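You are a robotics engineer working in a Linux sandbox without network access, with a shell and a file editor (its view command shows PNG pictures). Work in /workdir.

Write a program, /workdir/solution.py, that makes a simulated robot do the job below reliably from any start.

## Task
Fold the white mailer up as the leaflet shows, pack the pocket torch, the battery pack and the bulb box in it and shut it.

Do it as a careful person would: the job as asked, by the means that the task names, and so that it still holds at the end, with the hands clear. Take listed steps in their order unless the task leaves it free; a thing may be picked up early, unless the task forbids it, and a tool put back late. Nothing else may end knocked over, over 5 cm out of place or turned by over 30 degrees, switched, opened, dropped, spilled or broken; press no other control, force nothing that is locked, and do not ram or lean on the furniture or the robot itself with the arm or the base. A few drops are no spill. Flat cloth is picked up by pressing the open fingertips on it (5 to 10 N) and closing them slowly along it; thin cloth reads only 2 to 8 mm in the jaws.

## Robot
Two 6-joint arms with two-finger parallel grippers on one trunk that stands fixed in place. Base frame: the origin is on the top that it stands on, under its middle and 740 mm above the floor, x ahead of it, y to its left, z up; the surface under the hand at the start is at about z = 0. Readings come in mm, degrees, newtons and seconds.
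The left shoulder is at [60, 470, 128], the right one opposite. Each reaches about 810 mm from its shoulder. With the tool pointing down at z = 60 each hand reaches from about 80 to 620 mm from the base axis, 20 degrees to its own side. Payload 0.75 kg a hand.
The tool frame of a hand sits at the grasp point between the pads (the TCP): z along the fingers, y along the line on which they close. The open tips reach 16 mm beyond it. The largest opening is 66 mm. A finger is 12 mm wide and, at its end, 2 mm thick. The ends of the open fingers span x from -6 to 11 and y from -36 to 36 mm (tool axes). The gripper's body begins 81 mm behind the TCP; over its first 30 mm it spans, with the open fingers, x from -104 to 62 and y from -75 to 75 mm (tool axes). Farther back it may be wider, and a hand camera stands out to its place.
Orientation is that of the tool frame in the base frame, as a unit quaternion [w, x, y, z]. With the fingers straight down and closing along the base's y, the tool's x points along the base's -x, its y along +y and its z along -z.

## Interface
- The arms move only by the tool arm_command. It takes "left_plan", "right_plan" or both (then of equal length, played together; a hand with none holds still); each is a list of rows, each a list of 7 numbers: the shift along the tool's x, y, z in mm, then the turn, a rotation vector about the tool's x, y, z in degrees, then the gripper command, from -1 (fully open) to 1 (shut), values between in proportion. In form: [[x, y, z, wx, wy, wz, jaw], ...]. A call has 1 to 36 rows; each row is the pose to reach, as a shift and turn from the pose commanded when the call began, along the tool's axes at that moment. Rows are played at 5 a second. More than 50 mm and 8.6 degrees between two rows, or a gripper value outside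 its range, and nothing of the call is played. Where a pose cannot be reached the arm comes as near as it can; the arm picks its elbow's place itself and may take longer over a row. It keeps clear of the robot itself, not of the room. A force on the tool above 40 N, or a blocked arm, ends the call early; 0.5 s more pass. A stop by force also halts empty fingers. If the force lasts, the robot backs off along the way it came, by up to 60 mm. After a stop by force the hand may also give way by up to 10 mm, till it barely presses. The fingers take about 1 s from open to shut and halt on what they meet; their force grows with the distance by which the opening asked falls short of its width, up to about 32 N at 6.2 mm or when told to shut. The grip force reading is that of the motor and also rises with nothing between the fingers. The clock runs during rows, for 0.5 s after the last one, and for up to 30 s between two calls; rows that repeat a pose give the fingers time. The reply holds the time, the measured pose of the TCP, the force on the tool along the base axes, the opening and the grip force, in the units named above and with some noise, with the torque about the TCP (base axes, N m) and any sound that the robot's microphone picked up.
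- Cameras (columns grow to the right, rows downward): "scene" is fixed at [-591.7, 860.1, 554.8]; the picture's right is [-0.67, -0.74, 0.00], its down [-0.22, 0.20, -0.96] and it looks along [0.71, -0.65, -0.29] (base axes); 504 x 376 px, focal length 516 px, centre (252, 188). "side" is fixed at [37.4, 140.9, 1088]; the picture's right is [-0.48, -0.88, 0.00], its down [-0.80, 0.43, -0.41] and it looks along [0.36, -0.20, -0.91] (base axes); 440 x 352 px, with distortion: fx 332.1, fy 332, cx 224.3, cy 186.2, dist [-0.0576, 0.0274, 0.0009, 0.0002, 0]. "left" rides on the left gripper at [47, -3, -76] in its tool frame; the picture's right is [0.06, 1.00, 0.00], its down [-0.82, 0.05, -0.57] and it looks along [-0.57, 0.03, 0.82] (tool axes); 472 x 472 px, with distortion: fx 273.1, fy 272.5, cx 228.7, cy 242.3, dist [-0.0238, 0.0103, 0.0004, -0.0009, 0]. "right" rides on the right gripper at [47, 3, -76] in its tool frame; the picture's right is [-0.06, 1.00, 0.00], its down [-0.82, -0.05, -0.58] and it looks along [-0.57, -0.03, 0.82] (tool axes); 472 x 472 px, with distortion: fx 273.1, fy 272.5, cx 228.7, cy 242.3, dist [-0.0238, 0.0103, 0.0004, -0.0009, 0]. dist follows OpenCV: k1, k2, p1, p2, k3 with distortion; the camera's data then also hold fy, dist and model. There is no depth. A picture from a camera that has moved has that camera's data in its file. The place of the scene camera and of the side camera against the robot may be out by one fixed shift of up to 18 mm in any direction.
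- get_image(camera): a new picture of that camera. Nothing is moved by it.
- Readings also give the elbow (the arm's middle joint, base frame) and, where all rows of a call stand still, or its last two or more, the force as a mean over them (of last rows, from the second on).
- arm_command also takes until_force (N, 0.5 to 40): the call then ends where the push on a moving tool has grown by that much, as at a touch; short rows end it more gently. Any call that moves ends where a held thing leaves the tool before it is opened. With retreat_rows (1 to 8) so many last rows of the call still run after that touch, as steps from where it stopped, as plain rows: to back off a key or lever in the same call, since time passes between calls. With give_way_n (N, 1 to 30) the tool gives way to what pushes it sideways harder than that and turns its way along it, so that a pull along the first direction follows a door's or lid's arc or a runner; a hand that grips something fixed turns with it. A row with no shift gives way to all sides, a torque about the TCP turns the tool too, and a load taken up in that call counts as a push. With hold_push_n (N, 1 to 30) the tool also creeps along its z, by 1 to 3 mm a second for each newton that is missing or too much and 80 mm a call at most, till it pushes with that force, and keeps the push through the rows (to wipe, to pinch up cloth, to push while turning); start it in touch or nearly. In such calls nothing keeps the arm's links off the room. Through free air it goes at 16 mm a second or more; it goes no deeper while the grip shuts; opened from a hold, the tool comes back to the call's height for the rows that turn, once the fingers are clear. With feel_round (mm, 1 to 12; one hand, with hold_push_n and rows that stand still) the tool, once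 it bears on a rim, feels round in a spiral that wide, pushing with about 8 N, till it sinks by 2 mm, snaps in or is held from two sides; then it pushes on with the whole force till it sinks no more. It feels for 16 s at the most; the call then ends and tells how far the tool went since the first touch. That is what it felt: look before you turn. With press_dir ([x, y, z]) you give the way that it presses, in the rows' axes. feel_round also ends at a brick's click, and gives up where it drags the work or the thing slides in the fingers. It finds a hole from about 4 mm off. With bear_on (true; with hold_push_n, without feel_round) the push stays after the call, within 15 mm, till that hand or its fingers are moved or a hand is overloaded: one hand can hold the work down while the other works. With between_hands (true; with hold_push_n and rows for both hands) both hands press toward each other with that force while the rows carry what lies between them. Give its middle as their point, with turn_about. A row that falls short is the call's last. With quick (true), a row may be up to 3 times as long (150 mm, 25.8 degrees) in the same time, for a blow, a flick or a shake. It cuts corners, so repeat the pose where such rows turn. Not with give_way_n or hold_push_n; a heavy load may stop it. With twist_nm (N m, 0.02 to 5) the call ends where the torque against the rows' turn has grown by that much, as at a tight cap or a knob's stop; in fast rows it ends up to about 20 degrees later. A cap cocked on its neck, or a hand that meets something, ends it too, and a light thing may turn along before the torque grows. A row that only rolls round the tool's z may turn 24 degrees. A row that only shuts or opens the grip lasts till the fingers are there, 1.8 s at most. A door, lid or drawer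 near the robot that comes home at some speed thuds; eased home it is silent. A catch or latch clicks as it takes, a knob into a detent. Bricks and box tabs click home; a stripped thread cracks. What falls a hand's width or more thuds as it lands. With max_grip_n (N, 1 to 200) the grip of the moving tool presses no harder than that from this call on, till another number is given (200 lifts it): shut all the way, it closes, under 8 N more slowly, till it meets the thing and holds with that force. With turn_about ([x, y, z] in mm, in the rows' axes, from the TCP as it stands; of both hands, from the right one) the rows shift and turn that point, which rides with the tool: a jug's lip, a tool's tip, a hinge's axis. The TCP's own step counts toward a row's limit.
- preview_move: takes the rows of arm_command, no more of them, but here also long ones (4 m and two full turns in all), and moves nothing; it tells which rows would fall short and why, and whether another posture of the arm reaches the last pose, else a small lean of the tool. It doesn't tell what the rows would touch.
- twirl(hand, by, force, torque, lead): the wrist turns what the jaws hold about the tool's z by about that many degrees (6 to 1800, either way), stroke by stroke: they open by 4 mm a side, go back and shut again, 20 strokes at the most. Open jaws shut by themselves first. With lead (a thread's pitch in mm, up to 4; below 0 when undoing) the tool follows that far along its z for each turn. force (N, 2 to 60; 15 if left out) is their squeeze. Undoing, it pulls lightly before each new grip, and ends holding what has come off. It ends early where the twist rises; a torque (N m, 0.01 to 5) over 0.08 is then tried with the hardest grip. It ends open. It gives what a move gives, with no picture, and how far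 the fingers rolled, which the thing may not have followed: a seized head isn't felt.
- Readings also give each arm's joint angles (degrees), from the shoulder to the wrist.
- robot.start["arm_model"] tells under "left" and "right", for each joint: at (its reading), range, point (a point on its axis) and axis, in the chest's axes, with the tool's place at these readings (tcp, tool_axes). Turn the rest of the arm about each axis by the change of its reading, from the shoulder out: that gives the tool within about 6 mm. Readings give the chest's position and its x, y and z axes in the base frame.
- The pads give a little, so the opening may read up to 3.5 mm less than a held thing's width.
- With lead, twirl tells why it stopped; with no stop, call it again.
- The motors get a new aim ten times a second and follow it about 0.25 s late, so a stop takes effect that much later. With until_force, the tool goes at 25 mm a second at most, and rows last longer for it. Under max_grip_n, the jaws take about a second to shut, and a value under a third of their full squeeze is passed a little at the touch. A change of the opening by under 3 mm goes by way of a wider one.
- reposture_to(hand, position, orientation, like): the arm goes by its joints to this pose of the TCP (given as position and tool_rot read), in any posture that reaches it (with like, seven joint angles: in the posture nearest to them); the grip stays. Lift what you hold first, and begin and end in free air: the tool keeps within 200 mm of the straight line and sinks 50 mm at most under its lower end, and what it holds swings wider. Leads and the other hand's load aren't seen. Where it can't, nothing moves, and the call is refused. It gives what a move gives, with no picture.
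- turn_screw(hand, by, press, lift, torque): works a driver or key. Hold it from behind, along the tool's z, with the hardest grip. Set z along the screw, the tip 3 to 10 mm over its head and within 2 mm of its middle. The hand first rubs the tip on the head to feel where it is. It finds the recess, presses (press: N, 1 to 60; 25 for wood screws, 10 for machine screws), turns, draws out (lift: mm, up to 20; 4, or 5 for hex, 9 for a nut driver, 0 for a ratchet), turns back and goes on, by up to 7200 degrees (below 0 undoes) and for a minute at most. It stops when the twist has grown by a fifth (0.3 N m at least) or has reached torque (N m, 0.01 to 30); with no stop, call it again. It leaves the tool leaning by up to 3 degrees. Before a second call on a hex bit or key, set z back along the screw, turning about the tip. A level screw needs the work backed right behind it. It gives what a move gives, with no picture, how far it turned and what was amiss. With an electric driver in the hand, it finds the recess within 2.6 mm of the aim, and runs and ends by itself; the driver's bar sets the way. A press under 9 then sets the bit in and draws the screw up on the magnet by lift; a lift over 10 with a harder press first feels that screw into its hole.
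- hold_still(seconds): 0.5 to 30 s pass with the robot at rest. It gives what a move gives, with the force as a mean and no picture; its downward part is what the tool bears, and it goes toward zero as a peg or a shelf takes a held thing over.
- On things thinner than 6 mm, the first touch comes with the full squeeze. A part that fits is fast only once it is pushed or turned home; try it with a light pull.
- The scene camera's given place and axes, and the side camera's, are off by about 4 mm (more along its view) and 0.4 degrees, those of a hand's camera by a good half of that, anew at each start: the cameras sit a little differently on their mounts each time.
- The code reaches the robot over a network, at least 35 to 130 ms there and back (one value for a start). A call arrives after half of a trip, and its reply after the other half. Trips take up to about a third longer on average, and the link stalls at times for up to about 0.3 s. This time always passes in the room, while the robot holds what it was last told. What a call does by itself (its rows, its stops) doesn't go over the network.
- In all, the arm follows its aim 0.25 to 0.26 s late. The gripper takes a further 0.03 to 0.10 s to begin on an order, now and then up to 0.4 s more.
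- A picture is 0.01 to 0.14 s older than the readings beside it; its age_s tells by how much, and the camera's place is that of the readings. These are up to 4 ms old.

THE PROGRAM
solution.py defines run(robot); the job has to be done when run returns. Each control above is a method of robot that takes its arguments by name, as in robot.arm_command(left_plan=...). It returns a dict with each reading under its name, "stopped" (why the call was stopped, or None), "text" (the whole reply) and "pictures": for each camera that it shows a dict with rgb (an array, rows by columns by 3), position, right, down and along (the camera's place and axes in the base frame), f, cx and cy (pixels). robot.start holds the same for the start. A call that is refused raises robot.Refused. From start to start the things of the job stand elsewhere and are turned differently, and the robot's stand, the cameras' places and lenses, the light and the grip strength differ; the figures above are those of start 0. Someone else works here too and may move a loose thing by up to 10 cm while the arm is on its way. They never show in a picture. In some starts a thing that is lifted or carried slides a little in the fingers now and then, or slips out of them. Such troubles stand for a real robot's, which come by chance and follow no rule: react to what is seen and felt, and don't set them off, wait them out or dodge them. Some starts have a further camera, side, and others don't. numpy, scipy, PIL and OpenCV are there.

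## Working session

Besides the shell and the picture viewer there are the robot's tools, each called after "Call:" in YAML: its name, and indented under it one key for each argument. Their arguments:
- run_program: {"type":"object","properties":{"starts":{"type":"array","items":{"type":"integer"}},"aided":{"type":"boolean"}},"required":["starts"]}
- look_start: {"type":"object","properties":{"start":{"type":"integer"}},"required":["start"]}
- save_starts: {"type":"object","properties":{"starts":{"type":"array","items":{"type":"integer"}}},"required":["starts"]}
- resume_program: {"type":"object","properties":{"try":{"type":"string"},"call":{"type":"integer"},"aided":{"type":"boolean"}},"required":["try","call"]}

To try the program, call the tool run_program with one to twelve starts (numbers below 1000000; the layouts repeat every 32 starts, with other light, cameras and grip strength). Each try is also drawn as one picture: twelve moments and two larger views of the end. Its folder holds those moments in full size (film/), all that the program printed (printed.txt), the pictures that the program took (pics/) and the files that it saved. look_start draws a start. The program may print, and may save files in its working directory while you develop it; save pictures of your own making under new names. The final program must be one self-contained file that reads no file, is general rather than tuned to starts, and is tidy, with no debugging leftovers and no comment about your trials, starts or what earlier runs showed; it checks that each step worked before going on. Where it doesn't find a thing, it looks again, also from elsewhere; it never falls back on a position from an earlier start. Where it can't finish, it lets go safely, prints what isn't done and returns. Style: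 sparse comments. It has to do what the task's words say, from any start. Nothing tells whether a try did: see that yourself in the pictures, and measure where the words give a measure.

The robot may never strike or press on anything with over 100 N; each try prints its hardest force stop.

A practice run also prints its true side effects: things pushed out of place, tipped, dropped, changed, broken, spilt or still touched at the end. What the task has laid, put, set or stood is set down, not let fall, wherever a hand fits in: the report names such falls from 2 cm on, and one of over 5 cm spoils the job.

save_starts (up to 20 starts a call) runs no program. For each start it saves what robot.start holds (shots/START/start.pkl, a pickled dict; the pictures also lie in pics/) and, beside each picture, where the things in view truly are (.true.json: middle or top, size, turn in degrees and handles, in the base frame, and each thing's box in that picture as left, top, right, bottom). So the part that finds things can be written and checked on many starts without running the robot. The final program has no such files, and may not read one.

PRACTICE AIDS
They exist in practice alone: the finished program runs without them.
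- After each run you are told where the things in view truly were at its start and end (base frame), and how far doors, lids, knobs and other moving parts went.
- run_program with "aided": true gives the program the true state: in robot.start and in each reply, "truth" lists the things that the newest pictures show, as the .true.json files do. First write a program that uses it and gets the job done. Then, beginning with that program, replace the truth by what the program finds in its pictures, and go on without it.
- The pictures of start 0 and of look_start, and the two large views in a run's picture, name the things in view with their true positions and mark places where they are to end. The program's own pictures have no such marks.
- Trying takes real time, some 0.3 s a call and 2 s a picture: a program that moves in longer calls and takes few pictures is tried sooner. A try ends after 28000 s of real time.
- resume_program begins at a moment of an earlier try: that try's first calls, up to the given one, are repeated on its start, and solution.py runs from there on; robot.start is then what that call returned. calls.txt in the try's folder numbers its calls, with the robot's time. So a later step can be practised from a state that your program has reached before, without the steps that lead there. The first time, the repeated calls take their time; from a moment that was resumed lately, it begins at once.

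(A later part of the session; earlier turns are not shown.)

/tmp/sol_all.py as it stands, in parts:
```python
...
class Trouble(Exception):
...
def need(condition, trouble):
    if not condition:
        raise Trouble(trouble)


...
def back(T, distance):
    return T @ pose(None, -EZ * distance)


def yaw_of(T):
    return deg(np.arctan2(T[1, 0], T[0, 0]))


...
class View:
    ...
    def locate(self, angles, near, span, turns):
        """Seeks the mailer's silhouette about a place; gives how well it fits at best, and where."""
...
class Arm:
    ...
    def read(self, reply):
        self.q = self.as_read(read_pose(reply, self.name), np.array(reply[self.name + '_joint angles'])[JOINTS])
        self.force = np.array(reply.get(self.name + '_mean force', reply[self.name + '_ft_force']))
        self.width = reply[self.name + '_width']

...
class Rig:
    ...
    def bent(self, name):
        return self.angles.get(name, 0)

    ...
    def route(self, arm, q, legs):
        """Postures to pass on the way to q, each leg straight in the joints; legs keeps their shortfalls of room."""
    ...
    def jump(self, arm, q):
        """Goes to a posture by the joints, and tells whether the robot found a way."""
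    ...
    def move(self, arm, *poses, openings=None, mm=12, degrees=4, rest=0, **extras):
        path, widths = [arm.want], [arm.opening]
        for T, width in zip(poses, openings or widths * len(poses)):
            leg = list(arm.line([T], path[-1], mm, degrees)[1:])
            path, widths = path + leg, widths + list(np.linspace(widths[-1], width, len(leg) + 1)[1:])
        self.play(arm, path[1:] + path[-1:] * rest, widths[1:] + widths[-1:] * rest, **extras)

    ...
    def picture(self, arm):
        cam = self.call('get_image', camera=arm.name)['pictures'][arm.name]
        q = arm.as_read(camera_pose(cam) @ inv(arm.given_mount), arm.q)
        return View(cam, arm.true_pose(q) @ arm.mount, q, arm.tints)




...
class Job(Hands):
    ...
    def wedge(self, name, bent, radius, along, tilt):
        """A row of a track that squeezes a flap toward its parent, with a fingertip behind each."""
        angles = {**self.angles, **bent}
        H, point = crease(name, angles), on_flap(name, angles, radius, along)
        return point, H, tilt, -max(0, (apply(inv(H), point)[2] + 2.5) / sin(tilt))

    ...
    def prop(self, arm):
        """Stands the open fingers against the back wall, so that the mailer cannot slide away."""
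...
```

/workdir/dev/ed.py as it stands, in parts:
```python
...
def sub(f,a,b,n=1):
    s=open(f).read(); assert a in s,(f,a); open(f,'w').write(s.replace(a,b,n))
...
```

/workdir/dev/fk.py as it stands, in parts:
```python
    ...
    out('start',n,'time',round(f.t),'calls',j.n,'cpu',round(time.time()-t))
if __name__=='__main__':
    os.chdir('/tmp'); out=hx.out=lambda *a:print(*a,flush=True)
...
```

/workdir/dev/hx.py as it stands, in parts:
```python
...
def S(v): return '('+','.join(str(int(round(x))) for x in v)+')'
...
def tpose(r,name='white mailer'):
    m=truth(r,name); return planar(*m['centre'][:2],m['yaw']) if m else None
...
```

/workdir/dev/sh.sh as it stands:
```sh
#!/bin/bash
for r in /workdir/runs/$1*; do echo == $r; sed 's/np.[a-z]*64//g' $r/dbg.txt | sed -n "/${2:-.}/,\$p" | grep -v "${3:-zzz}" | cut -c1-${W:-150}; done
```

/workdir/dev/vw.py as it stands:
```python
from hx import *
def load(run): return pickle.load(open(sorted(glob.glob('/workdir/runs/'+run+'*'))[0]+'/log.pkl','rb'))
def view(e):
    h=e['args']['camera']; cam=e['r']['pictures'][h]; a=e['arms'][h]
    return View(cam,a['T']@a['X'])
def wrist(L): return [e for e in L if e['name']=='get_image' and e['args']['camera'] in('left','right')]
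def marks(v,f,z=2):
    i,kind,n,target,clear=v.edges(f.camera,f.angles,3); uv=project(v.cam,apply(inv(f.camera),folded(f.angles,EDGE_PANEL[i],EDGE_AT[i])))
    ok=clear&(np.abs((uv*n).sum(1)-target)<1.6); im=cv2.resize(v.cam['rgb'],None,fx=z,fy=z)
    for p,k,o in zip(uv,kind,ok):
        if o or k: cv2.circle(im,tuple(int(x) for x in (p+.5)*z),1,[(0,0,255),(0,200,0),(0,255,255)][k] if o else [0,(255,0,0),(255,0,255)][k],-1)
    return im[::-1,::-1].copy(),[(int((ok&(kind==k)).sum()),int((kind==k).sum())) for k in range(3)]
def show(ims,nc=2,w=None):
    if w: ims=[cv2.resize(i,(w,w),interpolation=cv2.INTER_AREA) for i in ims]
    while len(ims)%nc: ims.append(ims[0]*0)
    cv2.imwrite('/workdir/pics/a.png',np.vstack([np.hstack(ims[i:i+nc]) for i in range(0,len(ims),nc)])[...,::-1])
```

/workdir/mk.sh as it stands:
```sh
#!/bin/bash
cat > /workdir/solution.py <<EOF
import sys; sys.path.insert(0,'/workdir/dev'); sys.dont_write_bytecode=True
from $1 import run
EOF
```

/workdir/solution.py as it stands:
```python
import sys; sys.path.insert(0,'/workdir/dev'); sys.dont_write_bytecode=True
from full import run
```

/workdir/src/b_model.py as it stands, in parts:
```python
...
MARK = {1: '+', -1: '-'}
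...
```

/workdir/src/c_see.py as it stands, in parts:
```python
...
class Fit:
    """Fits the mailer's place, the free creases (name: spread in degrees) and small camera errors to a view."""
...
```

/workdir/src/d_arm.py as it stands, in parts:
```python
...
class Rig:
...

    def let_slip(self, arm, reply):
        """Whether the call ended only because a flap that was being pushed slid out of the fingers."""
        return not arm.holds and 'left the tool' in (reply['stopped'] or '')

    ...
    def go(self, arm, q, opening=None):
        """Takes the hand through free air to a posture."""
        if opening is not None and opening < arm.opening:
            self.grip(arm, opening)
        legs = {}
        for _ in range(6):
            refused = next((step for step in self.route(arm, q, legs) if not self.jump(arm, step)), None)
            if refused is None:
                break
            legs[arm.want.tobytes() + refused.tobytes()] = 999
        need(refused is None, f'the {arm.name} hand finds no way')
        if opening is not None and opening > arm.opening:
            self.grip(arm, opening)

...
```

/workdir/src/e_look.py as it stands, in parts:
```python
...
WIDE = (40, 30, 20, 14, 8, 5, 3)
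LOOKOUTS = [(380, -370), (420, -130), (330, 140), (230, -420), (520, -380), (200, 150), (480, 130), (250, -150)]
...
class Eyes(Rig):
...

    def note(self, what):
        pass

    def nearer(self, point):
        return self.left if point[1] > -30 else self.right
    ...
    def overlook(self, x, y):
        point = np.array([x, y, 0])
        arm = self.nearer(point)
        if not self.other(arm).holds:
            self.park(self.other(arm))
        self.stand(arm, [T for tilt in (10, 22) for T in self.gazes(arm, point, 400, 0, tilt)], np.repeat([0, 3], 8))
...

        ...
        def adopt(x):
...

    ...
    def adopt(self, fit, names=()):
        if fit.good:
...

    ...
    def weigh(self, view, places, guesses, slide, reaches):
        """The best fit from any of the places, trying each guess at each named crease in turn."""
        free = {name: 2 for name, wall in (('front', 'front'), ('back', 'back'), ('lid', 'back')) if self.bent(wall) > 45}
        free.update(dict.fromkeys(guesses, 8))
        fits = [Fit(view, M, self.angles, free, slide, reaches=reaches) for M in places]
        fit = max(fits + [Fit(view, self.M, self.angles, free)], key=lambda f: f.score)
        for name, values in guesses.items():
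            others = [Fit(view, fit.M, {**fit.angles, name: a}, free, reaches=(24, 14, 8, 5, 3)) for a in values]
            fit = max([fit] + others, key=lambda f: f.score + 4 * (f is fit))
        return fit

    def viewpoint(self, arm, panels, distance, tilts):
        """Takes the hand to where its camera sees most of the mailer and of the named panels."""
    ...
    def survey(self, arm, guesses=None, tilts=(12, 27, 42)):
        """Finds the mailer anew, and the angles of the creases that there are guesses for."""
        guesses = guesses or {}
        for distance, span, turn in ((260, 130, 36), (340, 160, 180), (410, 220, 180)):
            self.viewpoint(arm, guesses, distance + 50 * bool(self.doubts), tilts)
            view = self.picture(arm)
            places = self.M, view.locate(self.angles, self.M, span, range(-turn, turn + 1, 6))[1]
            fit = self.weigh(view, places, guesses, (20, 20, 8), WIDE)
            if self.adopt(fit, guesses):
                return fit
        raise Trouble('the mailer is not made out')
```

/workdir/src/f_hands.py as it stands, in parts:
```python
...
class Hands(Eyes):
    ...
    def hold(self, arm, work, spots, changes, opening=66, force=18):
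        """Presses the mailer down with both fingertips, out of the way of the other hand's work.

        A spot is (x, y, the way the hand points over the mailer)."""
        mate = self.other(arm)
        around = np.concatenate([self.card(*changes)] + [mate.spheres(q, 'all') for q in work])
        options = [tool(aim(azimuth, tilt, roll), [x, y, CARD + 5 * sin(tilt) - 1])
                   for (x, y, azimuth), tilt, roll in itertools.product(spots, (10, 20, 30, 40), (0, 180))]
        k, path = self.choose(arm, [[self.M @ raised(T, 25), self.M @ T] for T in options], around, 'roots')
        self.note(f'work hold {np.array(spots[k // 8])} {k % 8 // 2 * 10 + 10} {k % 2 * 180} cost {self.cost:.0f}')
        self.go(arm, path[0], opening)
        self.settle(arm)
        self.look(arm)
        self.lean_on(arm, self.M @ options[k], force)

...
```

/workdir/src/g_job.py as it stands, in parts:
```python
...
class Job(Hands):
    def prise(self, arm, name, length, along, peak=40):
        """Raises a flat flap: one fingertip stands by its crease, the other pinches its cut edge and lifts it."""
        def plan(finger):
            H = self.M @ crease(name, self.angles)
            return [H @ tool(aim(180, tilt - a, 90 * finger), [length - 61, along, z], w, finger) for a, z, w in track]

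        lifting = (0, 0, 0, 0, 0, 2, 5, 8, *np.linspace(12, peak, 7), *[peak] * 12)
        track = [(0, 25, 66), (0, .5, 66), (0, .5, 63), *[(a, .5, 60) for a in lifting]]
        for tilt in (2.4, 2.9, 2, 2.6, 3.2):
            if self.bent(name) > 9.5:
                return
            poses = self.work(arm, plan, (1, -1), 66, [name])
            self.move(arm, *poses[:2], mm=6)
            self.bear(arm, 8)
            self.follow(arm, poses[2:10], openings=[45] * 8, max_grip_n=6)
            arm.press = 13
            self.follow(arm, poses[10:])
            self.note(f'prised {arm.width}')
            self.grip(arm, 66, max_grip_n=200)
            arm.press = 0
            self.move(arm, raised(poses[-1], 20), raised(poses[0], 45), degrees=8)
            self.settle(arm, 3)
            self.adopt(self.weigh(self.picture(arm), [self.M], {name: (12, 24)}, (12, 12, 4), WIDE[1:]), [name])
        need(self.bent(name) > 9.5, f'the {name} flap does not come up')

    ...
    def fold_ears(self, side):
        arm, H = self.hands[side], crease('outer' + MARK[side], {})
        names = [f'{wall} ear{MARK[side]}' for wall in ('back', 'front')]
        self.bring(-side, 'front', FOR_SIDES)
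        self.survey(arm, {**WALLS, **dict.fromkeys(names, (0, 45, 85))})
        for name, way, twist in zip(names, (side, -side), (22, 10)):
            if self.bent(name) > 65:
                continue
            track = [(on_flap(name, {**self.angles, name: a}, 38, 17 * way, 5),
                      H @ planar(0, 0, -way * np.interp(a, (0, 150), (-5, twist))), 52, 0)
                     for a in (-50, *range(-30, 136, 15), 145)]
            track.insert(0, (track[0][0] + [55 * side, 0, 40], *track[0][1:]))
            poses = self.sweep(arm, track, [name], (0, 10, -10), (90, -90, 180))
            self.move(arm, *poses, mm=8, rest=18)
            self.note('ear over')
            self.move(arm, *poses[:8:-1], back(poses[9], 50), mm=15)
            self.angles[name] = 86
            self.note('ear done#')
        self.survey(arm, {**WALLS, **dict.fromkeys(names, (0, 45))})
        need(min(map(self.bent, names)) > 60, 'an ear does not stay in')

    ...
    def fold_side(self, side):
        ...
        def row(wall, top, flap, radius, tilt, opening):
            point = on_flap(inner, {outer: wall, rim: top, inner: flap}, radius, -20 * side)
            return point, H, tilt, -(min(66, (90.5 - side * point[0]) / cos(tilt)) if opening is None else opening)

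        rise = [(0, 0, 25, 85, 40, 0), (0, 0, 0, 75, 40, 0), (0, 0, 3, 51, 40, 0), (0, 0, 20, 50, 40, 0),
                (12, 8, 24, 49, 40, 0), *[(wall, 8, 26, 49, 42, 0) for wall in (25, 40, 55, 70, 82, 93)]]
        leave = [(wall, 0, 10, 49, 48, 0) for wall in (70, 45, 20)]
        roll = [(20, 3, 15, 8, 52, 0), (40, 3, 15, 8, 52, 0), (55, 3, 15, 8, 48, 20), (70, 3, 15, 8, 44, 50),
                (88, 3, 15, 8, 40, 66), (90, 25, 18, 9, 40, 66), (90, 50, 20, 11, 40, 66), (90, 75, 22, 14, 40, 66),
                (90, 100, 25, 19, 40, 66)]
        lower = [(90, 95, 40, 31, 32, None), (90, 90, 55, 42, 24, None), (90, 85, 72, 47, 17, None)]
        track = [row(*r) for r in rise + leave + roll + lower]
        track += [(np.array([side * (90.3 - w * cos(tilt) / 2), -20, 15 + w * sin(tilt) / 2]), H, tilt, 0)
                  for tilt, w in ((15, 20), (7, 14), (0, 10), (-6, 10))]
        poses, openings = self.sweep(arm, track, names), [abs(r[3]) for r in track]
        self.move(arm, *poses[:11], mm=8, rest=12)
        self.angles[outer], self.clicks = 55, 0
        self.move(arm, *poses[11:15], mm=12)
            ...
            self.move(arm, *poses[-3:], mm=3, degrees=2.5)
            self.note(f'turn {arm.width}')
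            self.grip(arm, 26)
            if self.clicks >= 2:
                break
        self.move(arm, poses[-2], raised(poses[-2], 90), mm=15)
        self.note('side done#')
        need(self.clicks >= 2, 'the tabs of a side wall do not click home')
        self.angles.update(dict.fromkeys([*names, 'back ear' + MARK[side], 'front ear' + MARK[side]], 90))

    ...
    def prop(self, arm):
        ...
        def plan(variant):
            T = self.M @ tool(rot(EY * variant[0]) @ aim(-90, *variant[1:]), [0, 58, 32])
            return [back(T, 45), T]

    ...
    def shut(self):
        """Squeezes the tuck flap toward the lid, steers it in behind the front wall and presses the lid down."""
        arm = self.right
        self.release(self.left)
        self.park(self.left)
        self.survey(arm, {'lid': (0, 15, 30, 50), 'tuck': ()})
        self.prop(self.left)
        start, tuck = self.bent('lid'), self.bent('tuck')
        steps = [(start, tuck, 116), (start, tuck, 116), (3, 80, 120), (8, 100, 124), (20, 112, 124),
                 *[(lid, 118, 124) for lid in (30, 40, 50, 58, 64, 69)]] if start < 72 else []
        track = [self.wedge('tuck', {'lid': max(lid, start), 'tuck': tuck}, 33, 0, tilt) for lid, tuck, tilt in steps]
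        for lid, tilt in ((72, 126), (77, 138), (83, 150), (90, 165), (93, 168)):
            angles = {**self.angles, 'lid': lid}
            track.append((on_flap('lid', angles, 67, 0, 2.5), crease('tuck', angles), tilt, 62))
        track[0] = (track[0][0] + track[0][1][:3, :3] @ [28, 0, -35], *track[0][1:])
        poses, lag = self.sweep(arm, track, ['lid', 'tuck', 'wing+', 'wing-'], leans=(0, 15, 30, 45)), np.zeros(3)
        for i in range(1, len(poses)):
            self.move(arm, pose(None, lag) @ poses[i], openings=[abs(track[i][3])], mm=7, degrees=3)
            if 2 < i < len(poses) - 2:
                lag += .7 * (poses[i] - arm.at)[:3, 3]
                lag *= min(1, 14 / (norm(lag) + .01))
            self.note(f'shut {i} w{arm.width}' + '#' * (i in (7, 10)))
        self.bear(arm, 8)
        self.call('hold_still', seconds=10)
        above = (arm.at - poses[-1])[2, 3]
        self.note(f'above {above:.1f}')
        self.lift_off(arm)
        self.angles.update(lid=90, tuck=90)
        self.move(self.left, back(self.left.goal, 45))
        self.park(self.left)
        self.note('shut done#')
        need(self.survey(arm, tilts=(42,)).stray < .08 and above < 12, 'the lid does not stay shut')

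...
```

```bash
cd /workdir/dev; grep -h -B3 -A2 '!! stopped.*force' ../runs/05[2-7]*/dbg.txt | sed 's/np.[a-z]*64//g' | cut -c1-210 | head -70
```

```text
102 work hold [   0.    54.  -145.8] 30 0 cost 4: M(1,-4,1)
107 look 50 0.93 0.00 : M(0,-1,1)
114 look 102 0.70 0.00 : M(-2,0,1)
  117 !! stopped in row 8 (right hand): the force on the tool passed its limit at 40 N (the readings are from after the stop); the commanded pose is now the measured one
118 TROUBLE stopped in row 8 (right hand): the force on the tool passed its limit at 40 N (the readings are from after the stop); the commanded pose is now the measured one: M(-34,57,-73) r(-136,140,5) e(0,0,0)
124 STEP laying the blank ready: M(-31,55,-72) r(-121,135,58) e(0,1,2) F(0,1,-3) clock 170
--
129 work hold [   0.    54.  -128.3] 40 0 cost 4: M(-2,0,0)
134 look 60 0.81 0.00 : M(-1,2,0)
141 look 111 0.60 0.00 : M(2,1,0)
  143 !! stopped in row 35 (right hand): the force on the tool passed its limit at 40 N (the readings are from after the stop); the commanded pose is now the measured one
144 TROUBLE stopped in row 35 (right hand): the force on the tool passed its limit at 40 N (the readings are from after the stop); the commanded pose is now the measured one: M(-35,39,-55) r(-158,86,4) e(0,0,0)
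150 STEP laying the blank ready: M(-31,36,-54) r(-141,85,56) e(0,1,0) F(-1,1,-3) clock 201
--
539 work [ 0 90  0] cost 16: M(0,4,1)
544 look 26 0.26 0.02 0.02 : M(0,4,1)
549 rim: be-=112 i-=80 o-=67 r-=38 M(0,4,0) r(-83,-21,43) e(6,-1,10) F(1,1,12)
  550 !! stopped in row 8 (right hand): the force on the tool passed its limit at 43 N (the readings are from after the stop); the commanded pose is now the measured one
551 TROUBLE stopped in row 8 (right hand): the force on the tool passed its limit at 43 N (the readings are from after the stop); the commanded pose is now the measured one: back=92 be-=131 i-=123 o-=78 r-=-8 M
557 STEP the right wall: be-=83 front=88 i-=74 o-=51 r-=9 M(23,-7,2) r(-97,-32,104) e(-1,0,0) F(1,0,-4) clock 896
--
120 work hold [   0.   54. -167.] 30 180 cost 5: M(-5,6,0)
125 look 42 0.95 0.00 0.19 : M(-5,6,0)
133 look 107 0.57 0.00 0.48 : M(-5,7,0)
  136 !! stopped in row 10 (right hand): the force on the tool passed its limit at 40 N (the readings are from after the stop); the commanded pose is now the measured one
137 TROUBLE stopped in row 10 (right hand): the force on the tool passed its limit at 40 N (the readings are from after the stop); the commanded pose is now the measured one: M(-41,58,-58) r(-158,104,4) e(0,0,0
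143 STEP laying the blank ready: M(-39,54,-58) r(-140,104,56) e(0,2,0) F(-1,1,-4) clock 204
--
139 work hold [ 0.  54.   4.7] 40 0 cost 5: M(1,0,1)
144 look 153 0.90 0.00 0.02 : M(2,2,1)
152 look 162 0.74 0.00 0.28 : M(3,4,1)
  154 !! stopped in row 4 (right hand): the force on the tool passed its limit at 40 N (the readings are from after the stop); the commanded pose is now the measured one
155 TROUBLE stopped in row 4 (right hand): the force on the tool passed its limit at 40 N (the readings are from after the stop); the commanded pose is now the measured one: M(3,4,1) r(190,0,2) e(0,0,0) F(0,3,2
161 STEP laying the blank ready: M(0,3,0) r(190,0,58) e(-1,1,1) F(-1,1,-3) clock 211
```

```bash
cd /workdir/dev; python3 - <<'E'
from vw import *
for run,n in (('057_start116',136),('057_start117',154),('055_start76',143)):
    L=load(run)
    for e in L:
        if n-3<=e['n']<=n+1 and e['name']!='get_image':
            a=e['arms']['right']; print(run,e['n'],e['name'],S(a['T'][:3,3]),np.round(a['T'][:3,2],2),S(a['q']),'F',e['r']['right_ft_force'],'L',e['r']['left_ft_force'],S(e['arms']['left']['T'][:3,3]),e['r']['clock'])
    print([e for e in L if e['n']==n][0]['r']['text'][:420])
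E
grep -h 'slid' ../runs/057*/dbg.txt | cut -c1-100 | head -40
```

```text
057_start116 134 arm_command (352,-306,19) [-0.3 -0.2 -0.9] (29,21,106,-2,76,42) F [0.3, 0.5, 4.1] L [0.8, -1.2, 5.9] (260,-148,17) 186.7
057_start116 135 arm_command (190,-309,19) [-0.2 -0.2 -0.9] (52,1,136,-3,65,122) F [11.5, -4.8, 24.1] L [0.3, -0.8, 4.9] (257,-149,18) 194.6
057_start116 136 arm_command (156,-287,21) [-0.1 -0.3 -0.9] (63,1,135,-3,66,147) F [-0.3, 1.2, 0.7] L [-1.7, 3.5, -0.3] (258,-148,18) 197.1
clock: 197.1
left_position: [247.6, -150.8, 15.8]
left_tool_rot: [-0.182, -0.607, 0.754, -0.17]
left_ft_force: [-1.7, 3.5, -0.3]
left_torque: [-0.04, -0.06, 0.07]
left_width: 0.1
left_gripper_force: 22.0
left_joint angles: [69.0, 51.7, 0.0, 53.0, 17.7, 50.8, 138.4]
left_elbow: [157.4, 215.1, 264.6]
right_position: [157.3, -298.2, 24.1]
right_tool_rot: [0.066, 0.646, 0.738, -0.181]
right_ft_force: [-0.3, 1.2, 0.7]
rig
057_start117 151 arm_command (307,-377,43) [-0.  0. -1.] (21,-5,135,-1,49,-66) F [0.6, 0.6, 2.2] L [1.7, -5.4, 5.2] (231,-191,22) 200.5
057_start117 153 arm_command (304,-379,19) [-0.  0. -1.] (21,-2,137,-1,44,-65) F [0.5, 1.4, 3.1] L [1.6, -5.4, 4.0] (231,-191,22) 202.3
057_start117 154 arm_command (305,-378,18) [ 0.  0. -1.] (21,-2,137,-1,43,-65) F [2.0, 1.9, 1.6] L [-1.0, -2.3, 1.2] (231,-191,22) 203.6
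clock: 203.6
left_position: [239.9, -186.0, 23.9]
left_tool_rot: [0.304, 0.387, 0.859, -0.139]
left_ft_force: [-1.0, -2.3, 1.2]
left_torque: [0.07, 0.01, -0.04]
left_width: 0.0
left_gripper_force: 23.2
left_joint angles: [80.2, 54.6, 0.0, 49.8, -27.9, 44.5, 46.3]
left_elbow: [108.3, 197.1, 251.4]
right_position: [309.9, -376.8, 19.3]
right_tool_rot: [0.013, -0.69, 0.723, -0.013]
right_ft_force: [2.0, 1.9, 1.6]
right_
055_start76 140 arm_command (342,-339,43) [-0.3 -0.1 -0.9] (27,15,110,-4,75,48) F [-5.3, -2.9, -1.3] L [-1.9, 1.5, 4.4] (269,-178,22) 184.7
055_start76 142 arm_command (342,-343,20) [-0.3 -0.1 -0.9] (26,17,112,-4,71,48) F [0.4, 0.8, 2.5] L [-2.1, 0.7, 3.6] (269,-178,22) 186.4
055_start76 143 arm_command (165,-303,20) [-0.2 -0.3 -0.9] (60,0,137,-4,62,146) F [-1.6, 3.1, 4.1] L [-1.3, 6.4, 1.9] (271,-176,22) 193.9
clock: 193.9
left_position: [268.6, -175.5, 16.7]
left_tool_rot: [0.281, 0.547, 0.767, -0.185]
left_ft_force: [-1.3, 6.4, 1.9]
left_torque: [-0.17, -0.02, 0.02]
left_width: 0.0
left_gripper_force: 16.6
left_joint angles: [72.8, 50.6, 0.0, 59.0, -5.0, 31.2, 5.2]
left_elbow: [141.0, 213.9, 272.8]
right_position: [169.9, -304.1, 20.2]
right_tool_rot: [0.062, 0.662, 0.732, -0.151]
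right_ft_force: [-1.6, 3.1, 4.1]
right_t
 64 slid: M(9,-1,-1) r(7,53,2) e(6,-1,-1) F(-9,2,14)
 87 slid: M(-1,11,5) r(-106,-79,3) e(-1,1,1) F(5,-9,16)
102 slid: M(6,8,1) r(-3,60,3) e(-3,6,0) F(7,2,13)
 72 slid: M(1,3,-1) r(0,59,3) e(0,5,1) F(-2,-9,16)
 95 slid: M(0,0,0) r(109,-80,3) e(4,0,1) F(-9,-7,17)
110 slid: M(1,5,0) r(0,61,4) e(0,7,2) F(-2,-10,15)
 63 slid: M(6,-2,1) r(2,47,4) e(2,-7,2) F(6,3,17)
 85 slid: M(6,20,18) r(-184,0,5) e(5,0,2) F(6,-8,19)
101 slid: M(7,-1,2) r(7,53,5) e(6,0,2) F(-8,2,15)
124 slid: M(-9,14,10) r(-104,-76,4) e(1,4,2) F(5,-8,14)
140 slid: M(1,4,1) r(-2,60,3) e(-2,5,0) F(4,-7,15)
 39 slid: M(4,-3,0) r(-2,49,2) e(-2,-5,0) F(3,11,19)
 62 slid: M(21,18,10) r(-104,164,4) e(1,-6,1) F(-7,-10,23)
 77 slid: M(3,2,-1) r(0,50,3) e(0,-4,1) F(-3,9,14)
 99 slid: M(2,29,19) r(-186,-1,4) e(4,-1,1) F(4,-11,22)
113 slid: M(-2,6,0) r(2,51,3) e(2,-3,1) F(-3,6,12)
169 slid: M(-6,-1,4) r(112,-77,3) e(6,3,1) F(8,7,16)
184 slid: M(-6,2,1) r(-2,58,2) e(-2,4,0) F(0,-10,14)
 95 slid: M(-4,4,1) r(-5,55,2) e(-5,1,0) F(9,-2,13)
119 slid: M(-1,18,-12) r(192,0,3) e(2,0,-1) F(-2,-13,20)
132 slid: M(-2,7,0) r(-2,58,2) e(-2,4,0) F(-3,9,15)
188 slid: M(17,15,-10) r(107,-81,3) e(2,-1,0) F(-10,-7,16)
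202 slid: M(8,5,4) r(-1,60,3) e(-1,6,1) F(1,-10,20)
 59 slid: M(1,-1,-2) r(4,52,3) e(4,-2,1) F(-6,4,10)
 81 slid: M(-9,15,16) r(-100,-82,3) e(5,-1,0) F(9,-13,30)
107 slid: M(0,1,0) r(-106,-81,3) e(-1,-1,0) F(4,-10,18)
120 slid: M(-2,7,-1) r(-2,61,3) e(-2,6,1) F(1,-10,15)
```

```bash
cd /workdir/dev; cat ed.py; cat > p58.py <<'E'
from ed import *
# long jumps
sub(D,'''            refused = next((step for step in self.route(arm, q, legs) if not self.jump(arm, step)), None)''',
'''            refused = next((step for step in self.route(arm, q, legs) if not self.travel(arm, step)), None)''')
sub(D,'''    def let_slip(self''','''    def travel(self, arm, q):
        """Goes to a posture in jumps so short that the robot takes them straight in the joints."""
        count = int(np.abs(q - arm.want)[:5].max() / 120) + 1
        return all(self.jump(arm, step) for step in np.linspace(arm.want, q, count + 1)[1:])

    def let_slip(self''')
# front wall is fixed once the side walls are in
sub(L,'''        free = {name: 2 for name, wall in (('front', 'front'), ('back', 'back'), ('lid', 'back')) if self.bent(wall) > 45}
        free.update(dict.fromkeys(guesses, 8))
        fits = [Fit(view, M, self.angles, free, slide, reaches=reaches) for M in places]
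''','''        loose = ['back', 'lid'] * (self.bent('back') > 45) + ['front'] * (self.bent('front') > 45 > self.bent('rim-'))
        free = {**dict.fromkeys(loose, 2), **dict.fromkeys(guesses, 8)}
        fits = [Fit(view, M, angles, free, slide, reaches=reaches) for M, angles in places]
''')
sub(L,'''The best fit from any of the places, trying''','''The best fit from any of the places (pose, creases), trying''')
sub(J,'''self.weigh(self.picture(arm), [self.M], {name''','''self.weigh(self.picture(arm), [(self.M, self.angles)], {name''')
span(L,'''        guesses = guesses or {}
        for distance''','''        raise Trouble('the mailer is not made out')''','''        guesses = guesses or {}
        shapes = [self.angles] + [{**self.angles, name: a} for name in ('back', 'lid') for a in guesses.get(name, ())]
        for distance, span, turn in ((260, 130, 36), (340, 160, 60), (410, 220, 180), *[(0, 300, 180)] * 2):
            if distance:
                self.viewpoint(arm, guesses, distance + 50 * bool(self.doubts), tilts)
            view = self.picture(arm) if distance else self.overlook(*LOOKOUTS[self.dice.integers(3)])
            places = [(view.locate(angles, self.M, span, range(-turn, turn + 1, 6))[1], angles) for angles in shapes]
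            fit = self.weigh(view, [(self.M, self.angles)] + places, guesses, (20, 20, 8), WIDE)
            if self.adopt(fit, guesses):
                return fit
''')
# ears, side walls
sub(J,'''for a in (-50, *range(-30, 136, 15), 145)]''','''for a in (-50, *range(-30, 136, 15), 153)]''')
sub(J,'''(90, 25, 18, 9, 40, 66), (90, 50, 20, 11, 40, 66), (90, 75, 22, 14, 40, 66),
                (90, 100, 25, 19, 40, 66)]''','''(89, 25, 18, 9, 40, 66), (88, 50, 20, 11, 40, 66), (88, 75, 22, 14, 40, 66),
                (88, 100, 25, 19, 40, 66)]''')
sub(J,'''dict.fromkeys([*names, 'back ear' + MARK[side], 'front ear' + MARK[side]], 90))''','''dict.fromkeys([*names, 'front', 'back ear' + MARK[side], 'front ear' + MARK[side]], 90))''')
# shut
sub(J,'''[0, 58, 32])''','''[0, 60, 32])''')
sub(J,'''        self.prop(self.left)
        start, tuck = self.bent('lid'), self.bent('tuck')
        steps = [(start, tuck, 116), (start, tuck, 116), (3, 80, 120), (8, 100, 124), (20, 112, 124),
                 *[(lid, 118, 124) for lid in (30, 40, 50, 58, 64, 69)]] if start < 72 else []
        track = [self.wedge('tuck', {'lid': max(lid, start), 'tuck': tuck}, 33, 0, tilt) for lid, tuck, tilt in steps]
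        for lid, tilt in ((72, 126), (77, 138), (83, 150), (90, 165), (93, 168)):
            angles = {**self.angles, 'lid': lid}
''','''        if self.failures < 3:
            self.prop(self.left)
        start, track = self.bent('lid') + self.bent('back') - 90, []
        if start < 72:
            steps = [(3, 80, 120), (8, 100, 124), (20, 112, 124), *[(lid, 118, 124) for lid in (30, 40, 50, 58, 64, 69)]]
            track = [self.wedge('tuck', {}, 33, 0, 116)] * 2
            track += [self.wedge('tuck', {'back': 90, 'lid': max(lid, start), 'tuck': tuck}, 33, 0, tilt)
                      for lid, tuck, tilt in steps]
        for lid, tilt in ((72, 126), (77, 138), (83, 150), (90, 165), (93, 168)):
            angles = {'back': 90, 'lid': lid}
''')
sub(J,'''        self.angles.update(lid=90, tuck=90)
        self.move(self.left, back(self.left.goal, 45))
''','''        self.angles.update(back=90, lid=90, tuck=90)
        self.move(self.left, back(self.left.goal, 45))
''')
sub(J,'''        need(self.survey(arm, tilts=(42,)).stray < .08 and above < 12, 'the lid does not stay shut')''',
'''        stray = self.survey(arm, {'lid': (5, 30, 55)}, (42,)).stray
        need(above < 8 and self.bent('lid') > 66 and stray < .08, 'the lid does not stay shut')''')
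E
python3 p58.py; sed -n '/def survey/,$p' ../src/e_look.py
cat > build.py <<'E'
import glob,re
def source(): return ''.join(open(f).read() for f in sorted(glob.glob('/workdir/src/?_*.py')))
def tidy():
    s=source().replace('    def note(self, what):\n        pass\n\n','')
    s=''.join(l for l in s.splitlines(True) if not re.match(r'\s*(self\.note\(|self\.cost = )',l))
    s=re.sub(r'\n{4,}','\n\n\n',s)
    assert 'note(' not in s and 'self.cost' not in s
    compile(s,'s','exec'); return s
if __name__=='__main__': open('/workdir/solution.py','w').write(tidy())
E
python3 build.py; wc ../solution.py; python3 -m pyflakes ../solution.py; cat dry.sh sum.sh full.py
```

```text
S='/workdir/src/'; A,B,C,D,L,H,J=(S+f for f in ('a_geo.py','b_model.py','c_see.py','d_arm.py','e_look.py','f_hands.py','g_job.py'))
def sub(f,a,b,n=1):
    s=open(f).read(); assert a in s,(f,a); open(f,'w').write(s.replace(a,b,n))
def span(f,a,b,new):
    s=open(f).read(); i=s.index(a); k=s.index(b,i+1) if b else len(s); open(f,'w').write(s[:i]+new+s[k:])
    def survey(self, arm, guesses=None, tilts=(12, 27, 42)):
        """Finds the mailer anew, and the angles of the creases that there are guesses for."""
        guesses = guesses or {}
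        shapes = [self.angles] + [{**self.angles, name: a} for name in ('back', 'lid') for a in guesses.get(name, ())]
        for distance, span, turn in ((260, 130, 36), (340, 160, 60), (410, 220, 180), *[(0, 300, 180)] * 2):
            if distance:
                self.viewpoint(arm, guesses, distance + 50 * bool(self.doubts), tilts)
            view = self.picture(arm) if distance else self.overlook(*LOOKOUTS[self.dice.integers(3)])
            places = [(view.locate(angles, self.M, span, range(-turn, turn + 1, 6))[1], angles) for angles in shapes]
            fit = self.weigh(view, [(self.M, self.angles)] + places, guesses, (20, 20, 8), WIDE)
            if self.adopt(fit, guesses):
                return fit
        raise Trouble('the mailer is not made out')
 1597 10249 80724 ../solution.py
#!/bin/bash
cd /workdir/dev; export OMP_NUM_THREADS=1 OPENBLAS_NUM_THREADS=1
M='look,over,front done,raised,dwelt,back done,ear,prised,rim,rolled,turn,side done,shut ,wing,tuck,propped,seized,carried,gripped,down,put,STEP the,STEP sh,STEP fi,view leaf'
timeout 570 python3 fk.py "$1" "$M" > /tmp/d0.txt 2>&1 & timeout 570 python3 fk.py "$2" "$M" > /tmp/d1.txt 2>&1; wait; cat /tmp/d0.txt /tmp/d1.txt > /tmp/d.txt
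awk '/^start/{print $2": "s" t"$4; s=""} /STEP lay/{on=1} /^start|STEP pack/{on=0} on&&/item/{s=s" "substr($3,1,3)$5} on&&/slid/{s=s" slid"} /cost/{c=$0; sub(/.*cost /,"",c); if (c+0>'${1:-20}') s=s" COST"c$1} /TROUBLE|close|Error|CAL/{s=s" "$0}' /tmp/d.txt | cut -c1-220
from hx import *
import traceback
def run(robot):
    j=Dev(robot)
    try: j.do()
    except Exception: out(traceback.format_exc()); raise
    finally: j.save()
python3.13: No module named pyflakes
```

```bash
cd /workdir/dev; cat te.py | head -40; ./dry.sh '[9]' '[12]'; sh sum.sh; tail -12 /tmp/d0.txt | cut -c1-160
```

```text
# replays every real survey picture of a run through the current survey code (catches slips in code that the dry run fakes)
from vw import *
L=load('052_start1'); j=pickle.load(open('/workdir/runs/052_start1/mark_141.pkl' if 0 else sorted(glob.glob('/workdir/runs/052_start1/mark_*.pkl'))[0],'rb')); j.log=[]
j.viewpoint=lambda *a:None; j.note=lambda w:print(w)
for n,g in ((212,{'back':(35,70,88),'tuck':(20,)}),(432,None),(435,None),(534,None),(547,{'lid':(),'wing+':(0,50,95)}),(584,{'lid':(),'tuck':(20,56)}),(603,{'lid':(),'tuck':(20,)}),(697,{**WALLS,'lid':(50,65)})):
    e=[x for x in L if x['n']==n][0]; j.M,j.angles=e['M'],dict(e['ang']); j.picture=lambda a:view(e)
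    if n in (432,435,534,547): j.angles.update(back=84,lid=0)
    try: Job.survey(j,j.right,g)
    except Trouble as t: print(t)
    d=inv(j.M)@tpose(e['r']); print('   ',n,S([*d[:2,3],yaw_of(d)]),{k:(round(e['ta'][k]),round(j.bent(k))) for k in ('front','back','lid')})
9:     close 15 left -4 STEP finding the things poc(318,93) poc(525,205) bat(334,-423) bat(225,-500) slid slid slid COST27:236 COST29:277 COST26:330 COST27:362 t873
12:  poc(327,112) poc(390,205) bul(424,-448) bul(525,-500) slid slid slid slid slid COST27:279 COST29:320 COST27:373 COST24:406 t940
397 work [15  1] cost 2:
408 work [35 -1] cost 4:
423 work [ 0 90 15] cost 6:
443 work [-30   1] cost 9:
453 work [40  1] cost 17:
472 work [-35   1] cost 5:
486 work [  0 -90 -15] cost 6:
507 work [ 20  45 180] cost 6:
511 work [  0 -90  30] cost 9:
533 above 0.0: r(0,-44,55) e(0,0,0) F(0,0,2)
The mailer is folded, packed and shut.
start 9 time 873 calls 547 cpu 20
```

```bash
cd /workdir/dev; cat > ts.py <<'E'
# replays survey pictures
from vw import *
import re,sys
from multiprocessing import Pool
G={'front':(),'back':(),'lid':(14,),'tuck':(20,56),'wing+':(0,45,95),'wing-':(0,45,95)}
def one(run):
    L=load(run); j=pickle.load(open(sorted(glob.glob(f'/workdir/runs/{run}/mark_*.pkl'))[0],'rb')); j.log=[]; j.viewpoint=lambda *a:None; j.note=lambda w:None; j.doubts=[]
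    lines=open(f'/workdir/runs/{run}/dbg.txt').read().split('\n'); o=[]; step=''
    for p,l in zip(lines,lines[1:]):
        if 'STEP' in l: step=l.split('STEP')[1].split(':')[0]
        if 'TROUBLE' in l and 'force' not in l: break
        if ' look ' not in l or ' work ' in p or 'prised' in p or 'laying' in step: continue
        n=int(l.split()[0]); names=re.findall(r'((?:back ear|front ear|[a-z]+)[+-]?)~',l); e=[x for x in L if x['n']==n][0]; nx=[x for x in L if x['n']==n+1]
        if not nx or e['name']!='get_image': continue
        g={k:G.get(k,(0,45,85)) for k in names}
        if 'back wall' in step and 'back' in g: g['back']=(35,70,88)
        if 'front wall' in step and 'front' in g: g['front']=(20,55,88)
        if 'shut' in step: g={'lid':(0,15,30,50),'tuck':()} if names else {'lid':(5,30,55)}
        j.M,j.angles=e['M'],dict(e['ang']); j.picture=lambda a:view(e); j.overlook=lambda *a:view(e)
        if j.bent('rim-')>45: j.angles['front']=90
        try: f=Job.survey(j,j.right,g)
        except Trouble as t: o.append(f'{run} {n} {t}'); continue
        P=tpose(e['r']); err=lambda M:np.r_[(inv(M)@P)[:2,3],yaw_of(inv(M)@P)]
        da={k:round(j.bent(k)-e['ta'].get(k,0)) for k in ['front','back','lid',*g]}
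        o.append((run[-3:],n,err(nx[0]['M']),err(j.M),da,round(f.stray,2)))
    return o
R=sum(Pool(2).map(one,[r.split('/')[-1] for r in sorted(glob.glob('/workdir/runs/'+sys.argv[1]+'*'))]),[])
T=[r for r in R if isinstance(r,tuple)]
print(len(T),'old',np.std([r[2] for r in T],0),'new',np.std([r[3] for r in T],0))
for r in R:
    if not isinstance(r,tuple) or norm(r[3][:2])>7 or max(map(abs,r[4].values()))>7: print(r)
E
OMP_NUM_THREADS=1 OPENBLAS_NUM_THREADS=1 timeout 570 python3 ts.py 057
```

```text
multiprocessing.pool.RemoteTraceback: 
"""
Traceback (most recent call last):
  File "/workdir/dev/ts.py", line 21, in one
    try: f=Job.survey(j,j.right,g)
           ~~~~~~~~~~^^^^^^^^^^^^^
  File "/tmp/sol_all.py", line 1012, in survey
    fit = self.weigh(view, [(self.M, self.angles)] + places, guesses, (20, 20, 8), WIDE)
  File "/tmp/sol_all.py", line 981, in weigh
    loose = ['back', 'lid'] * (self.bent('back') > 45) + ['front'] * (self.bent('front') > 45 > self.bent('rim-'))
                                                         ~~~~~~~~~~^~~~~~~~~~~~~~~~~~~~~~~~~~~~~~~~~~~~~~~~~~~~~~~
TypeError: can't multiply sequence by non-int of type 'numpy.bool'
"""

The above exception was the direct cause of the following exception:

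Traceback (most recent call last):
  File "/workdir/dev/ts.py", line 27, in <module>
    R=sum(Pool(2).map(one,[r.split('/')[-1] for r in sorted(glob.glob('/workdir/runs/'+sys.argv[1]+'*'))]),[])
          ~~~~~~~~~~~^^^^^^^^^^^^^^^^^^^^^^^^^^^^^^^^^^^^^^^^^^^^^^^^^^^^^^^^^^^^^^^^^^^^^^^^^^^^^^^^^^^^^
TypeError: can't multiply sequence by non-int of type 'numpy.bool'
```

```bash
cd /workdir/dev; python3 - <<'E'
from ed import *
span(L,"        loose = [","        fits = [","""        loose = {'front': self.bent('front') > 45 > self.bent('rim-'), 'back': self.bent('back') > 45, 'lid': self.bent('back') > 45}
        free = {**{name: 2 for name in loose if loose[name]}, **dict.fromkeys(guesses, 8)}
""")
sub(L,"""        loose = {'front': self.bent('front') > 45 > self.bent('rim-'), 'back': self.bent('back') > 45, 'lid': self.bent('back') > 45}
        free = {**{name: 2 for name in loose if loose[name]}, **dict.fromkeys(guesses, 8)}
""","""        free = {'back': 2, 'lid': 2} if self.bent('back') > 45 else {}
        if self.bent('front') > 45 > self.bent('rim-'):
            free['front'] = 2
        free.update(dict.fromkeys(guesses, 8))
""")
E
OMP_NUM_THREADS=1 OPENBLAS_NUM_THREADS=1 timeout 570 python3 ts.py 057
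```

```text
153 old [ 7.4  5.2 14.8] new [2.7 3.5 0.7]
('105', 255, array([-0.6, -1.6,  0.6]), array([-0.7, -2.2,  0.6]), {'front': 0, 'back': 1, 'lid': -1, 'back ear+': 11, 'front ear+': 1}, np.float64(0.12))
('116', 215, array([-7.1, -0.4, -0.3]), array([-7.8, -0.4, -0.2]), {'front': 0, 'back': 0, 'lid': 0}, np.float64(0.18))
('116', 313, array([-7.2, -1.7,  0.1]), array([-6.8, -1.8,  0. ]), {'front': -1, 'back': -2, 'lid': 3, 'tuck': -3}, np.float64(0.13))
('116', 316, array([-8.1,  1.1,  0.2]), array([-8.4, -0.6,  0.2]), {'front': 0, 'back': -1, 'lid': 2}, np.float64(0.15))
('116', 355, array([-1.5,  8.1, -0.4]), array([-2.4,  7.3, -0.5]), {'front': 1, 'back': 0, 'lid': 0}, np.float64(0.09))
('116', 364, array([-1.9,  7.6,  0.1]), array([-1.2,  8.5, -0. ]), {'front': 0, 'back': 0, 'lid': 1, 'back ear-': 0, 'front ear-': 1}, np.float64(0.14))
('116', 399, array([-1.2,  7.2, -0.2]), array([-2.5,  7.1, -0.2]), {'front': 0, 'back': 0, 'lid': 0}, np.float64(0.0))
('116', 434, array([-0.1,  8. , -0.5]), array([-1.2,  7.5, -0.4]), {'front': 0, 'back': 0, 'lid': -1}, np.float64(0.01))
('116', 480, array([-1.5,  7.6,  0.2]), array([-1.6,  7. ,  0.2]), {'front': 0, 'back': -1, 'lid': 0}, np.float64(0.03))
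('116', 584, array([-2.6,  7.6, -0.2]), array([-2.5,  7.1, -0.2]), {'front': 0, 'back': -2, 'lid': 4}, np.float64(0.02))
('116', 586, array([-2.1,  7. , -0.2]), array([-2.1,  6.8, -0.2]), {'front': 0, 'back': -1, 'lid': 1}, np.float64(0.01))
('116', 663, array([-0.2,  5.2, -0.7]), array([-2.2,  6.9, -0.8]), {'front': 0, 'back': 0, 'lid': -2, 'tuck': 1}, np.float64(0.11))
('116', 682, array([-1.1,  5.2, -1.2]), array([-2.6,  7.7, -1.2]), {'front': 0, 'back': 0, 'lid': -2, 'wing-': 0}, np.float64(0.02))
('116', 743, array([-0.3,  4.5, -0.8]), array([-2.4,  6.6, -0.8]), {'front': 8, 'back': -1, 'lid': 2}, np.float64(0.0))
('117', 687, array([ 1.9, -4.6,  0.1]), array([ 2.2, -7.8,  0.1]), {'front': 2, 'back': 2, 'lid': -2, 'wing-': 1}, np.float64(0.01))
('127', 431, array([ 1.4, -2.5, -0.6]), array([ 2.9,  0.4, -0.6]), {'front': 0, 'back': -5, 'lid': 8}, np.float64(0.03))
('127', 523, array([  1. , -12.4,  -1.1]), array([  0.5, -11.6,  -1.3]), {'front': 0, 'back': 5, 'lid': -2, 'wing+': 0}, np.float64(0.11))
057_start127 529 the mailer is not made out
057_start127 531 the mailer is not made out
057_start127 533 the mailer is not made out
```

```bash
cd /workdir/dev; cat > tl.py <<'E'
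from vw import *
import sys
for run in sys.argv[1].split(','):
  for run in sorted(glob.glob('/workdir/runs/'+run+'*')):
    run=run.split('/')[-1]
    L=load(run); j=pickle.load(open(sorted(glob.glob(f'/workdir/runs/{run}/mark_*.pkl'))[0],'rb')); j.log=[]; j.viewpoint=lambda *a:None; j.note=lambda w:None; j.doubts=[]
    for e in wrist(L):
        if e['tag']!='shut done': continue
        j.M,j.angles=e['M'],{**e['ang'],'front':90,'back':90}; j.picture=lambda a:view(e); j.overlook=lambda *a:view(e)
        try: f=Job.survey(j,j.right,{'lid':(5,30,55)})
        except Trouble as t: print(run,t); continue
        print(run,e['n'],'true',e['ta']['lid'],'read',round(j.bent('lid')),round(j.bent('back')),f.matched,round(f.share,2),round(f.stray,2),[(a,round(Fit(f.view,f.M,{**j.angles,'back':90,'lid':a}).score)) for a in (70,80,90)])
E
python3 tl.py 049,052,055,057
```

```text
049_start0 961 true 91.4 read 82 91 160 0.81 0.01 [(70, 65), (80, 93), (90, 115)]
049_start0 998 true 91.4 read 84 88 175 0.73 0.0 [(70, 49), (80, 91), (90, 109)]
049_start0 1032 true 91.4 read 86 90 255 0.95 0.0 [(70, 111), (80, 198), (90, 208)]
052_start1 697 true 91.4 read 84 89 164 0.68 0.0 [(70, 52), (80, 113), (90, 101)]
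055_start72 684 true 88.3 read 39 89 182 0.57 0.0 [(70, 37), (80, 89), (90, 113)]
055_start73 630 true 27.5 read 23 90 132 0.49 0.24 [(70, 56), (80, 44), (90, 44)]
055_start76 703 true 91.4 read 87 91 134 0.65 0.0 [(70, 14), (80, 48), (90, 58)]
055_start79 676 true 91.4 read 75 90 189 0.7 0.02 [(70, 62), (80, 124), (90, 114)]
055_start79 700 true 91.4 read 83 91 222 0.68 0.0 [(70, 109), (80, 161), (90, 176)]
057_start104 641 true 6.1 read 25 89 139 0.66 0.16 [(70, 96), (80, 105), (90, 95)]
057_start105 687 true 12.0 read 11 93 171 0.66 0.07 [(70, 12), (80, 29), (90, 37)]
057_start116 743 true 71.9 read 69 95 201 0.76 0.0 [(70, 49), (80, 110), (90, 106)]
057_start117 733 true 90.2 read 88 88 153 0.69 0.02 [(70, 46), (80, 61), (90, 104)]
```

```bash
cd /workdir/dev; python3 - <<'E'
from ed import *
sub(J,"self.bent('lid') > 66 and","self.bent('lid') > 72 and")
E
./dry.sh '[3]' '[10]'; sh sum.sh; cd ..; ./mk.sh full; cp -r src bak/src_058
```

```text
3:  poc(383,174) poc(480,145) bat(245,-477) bat(315,-500) slid slid slid slid COST27:268 COST29:309 COST26:362 COST25:394 t918
10:  poc(350,129) poc(540,205) slid slid slid slid COST27:244 COST29:285 COST26:338 COST23:371 t883
```

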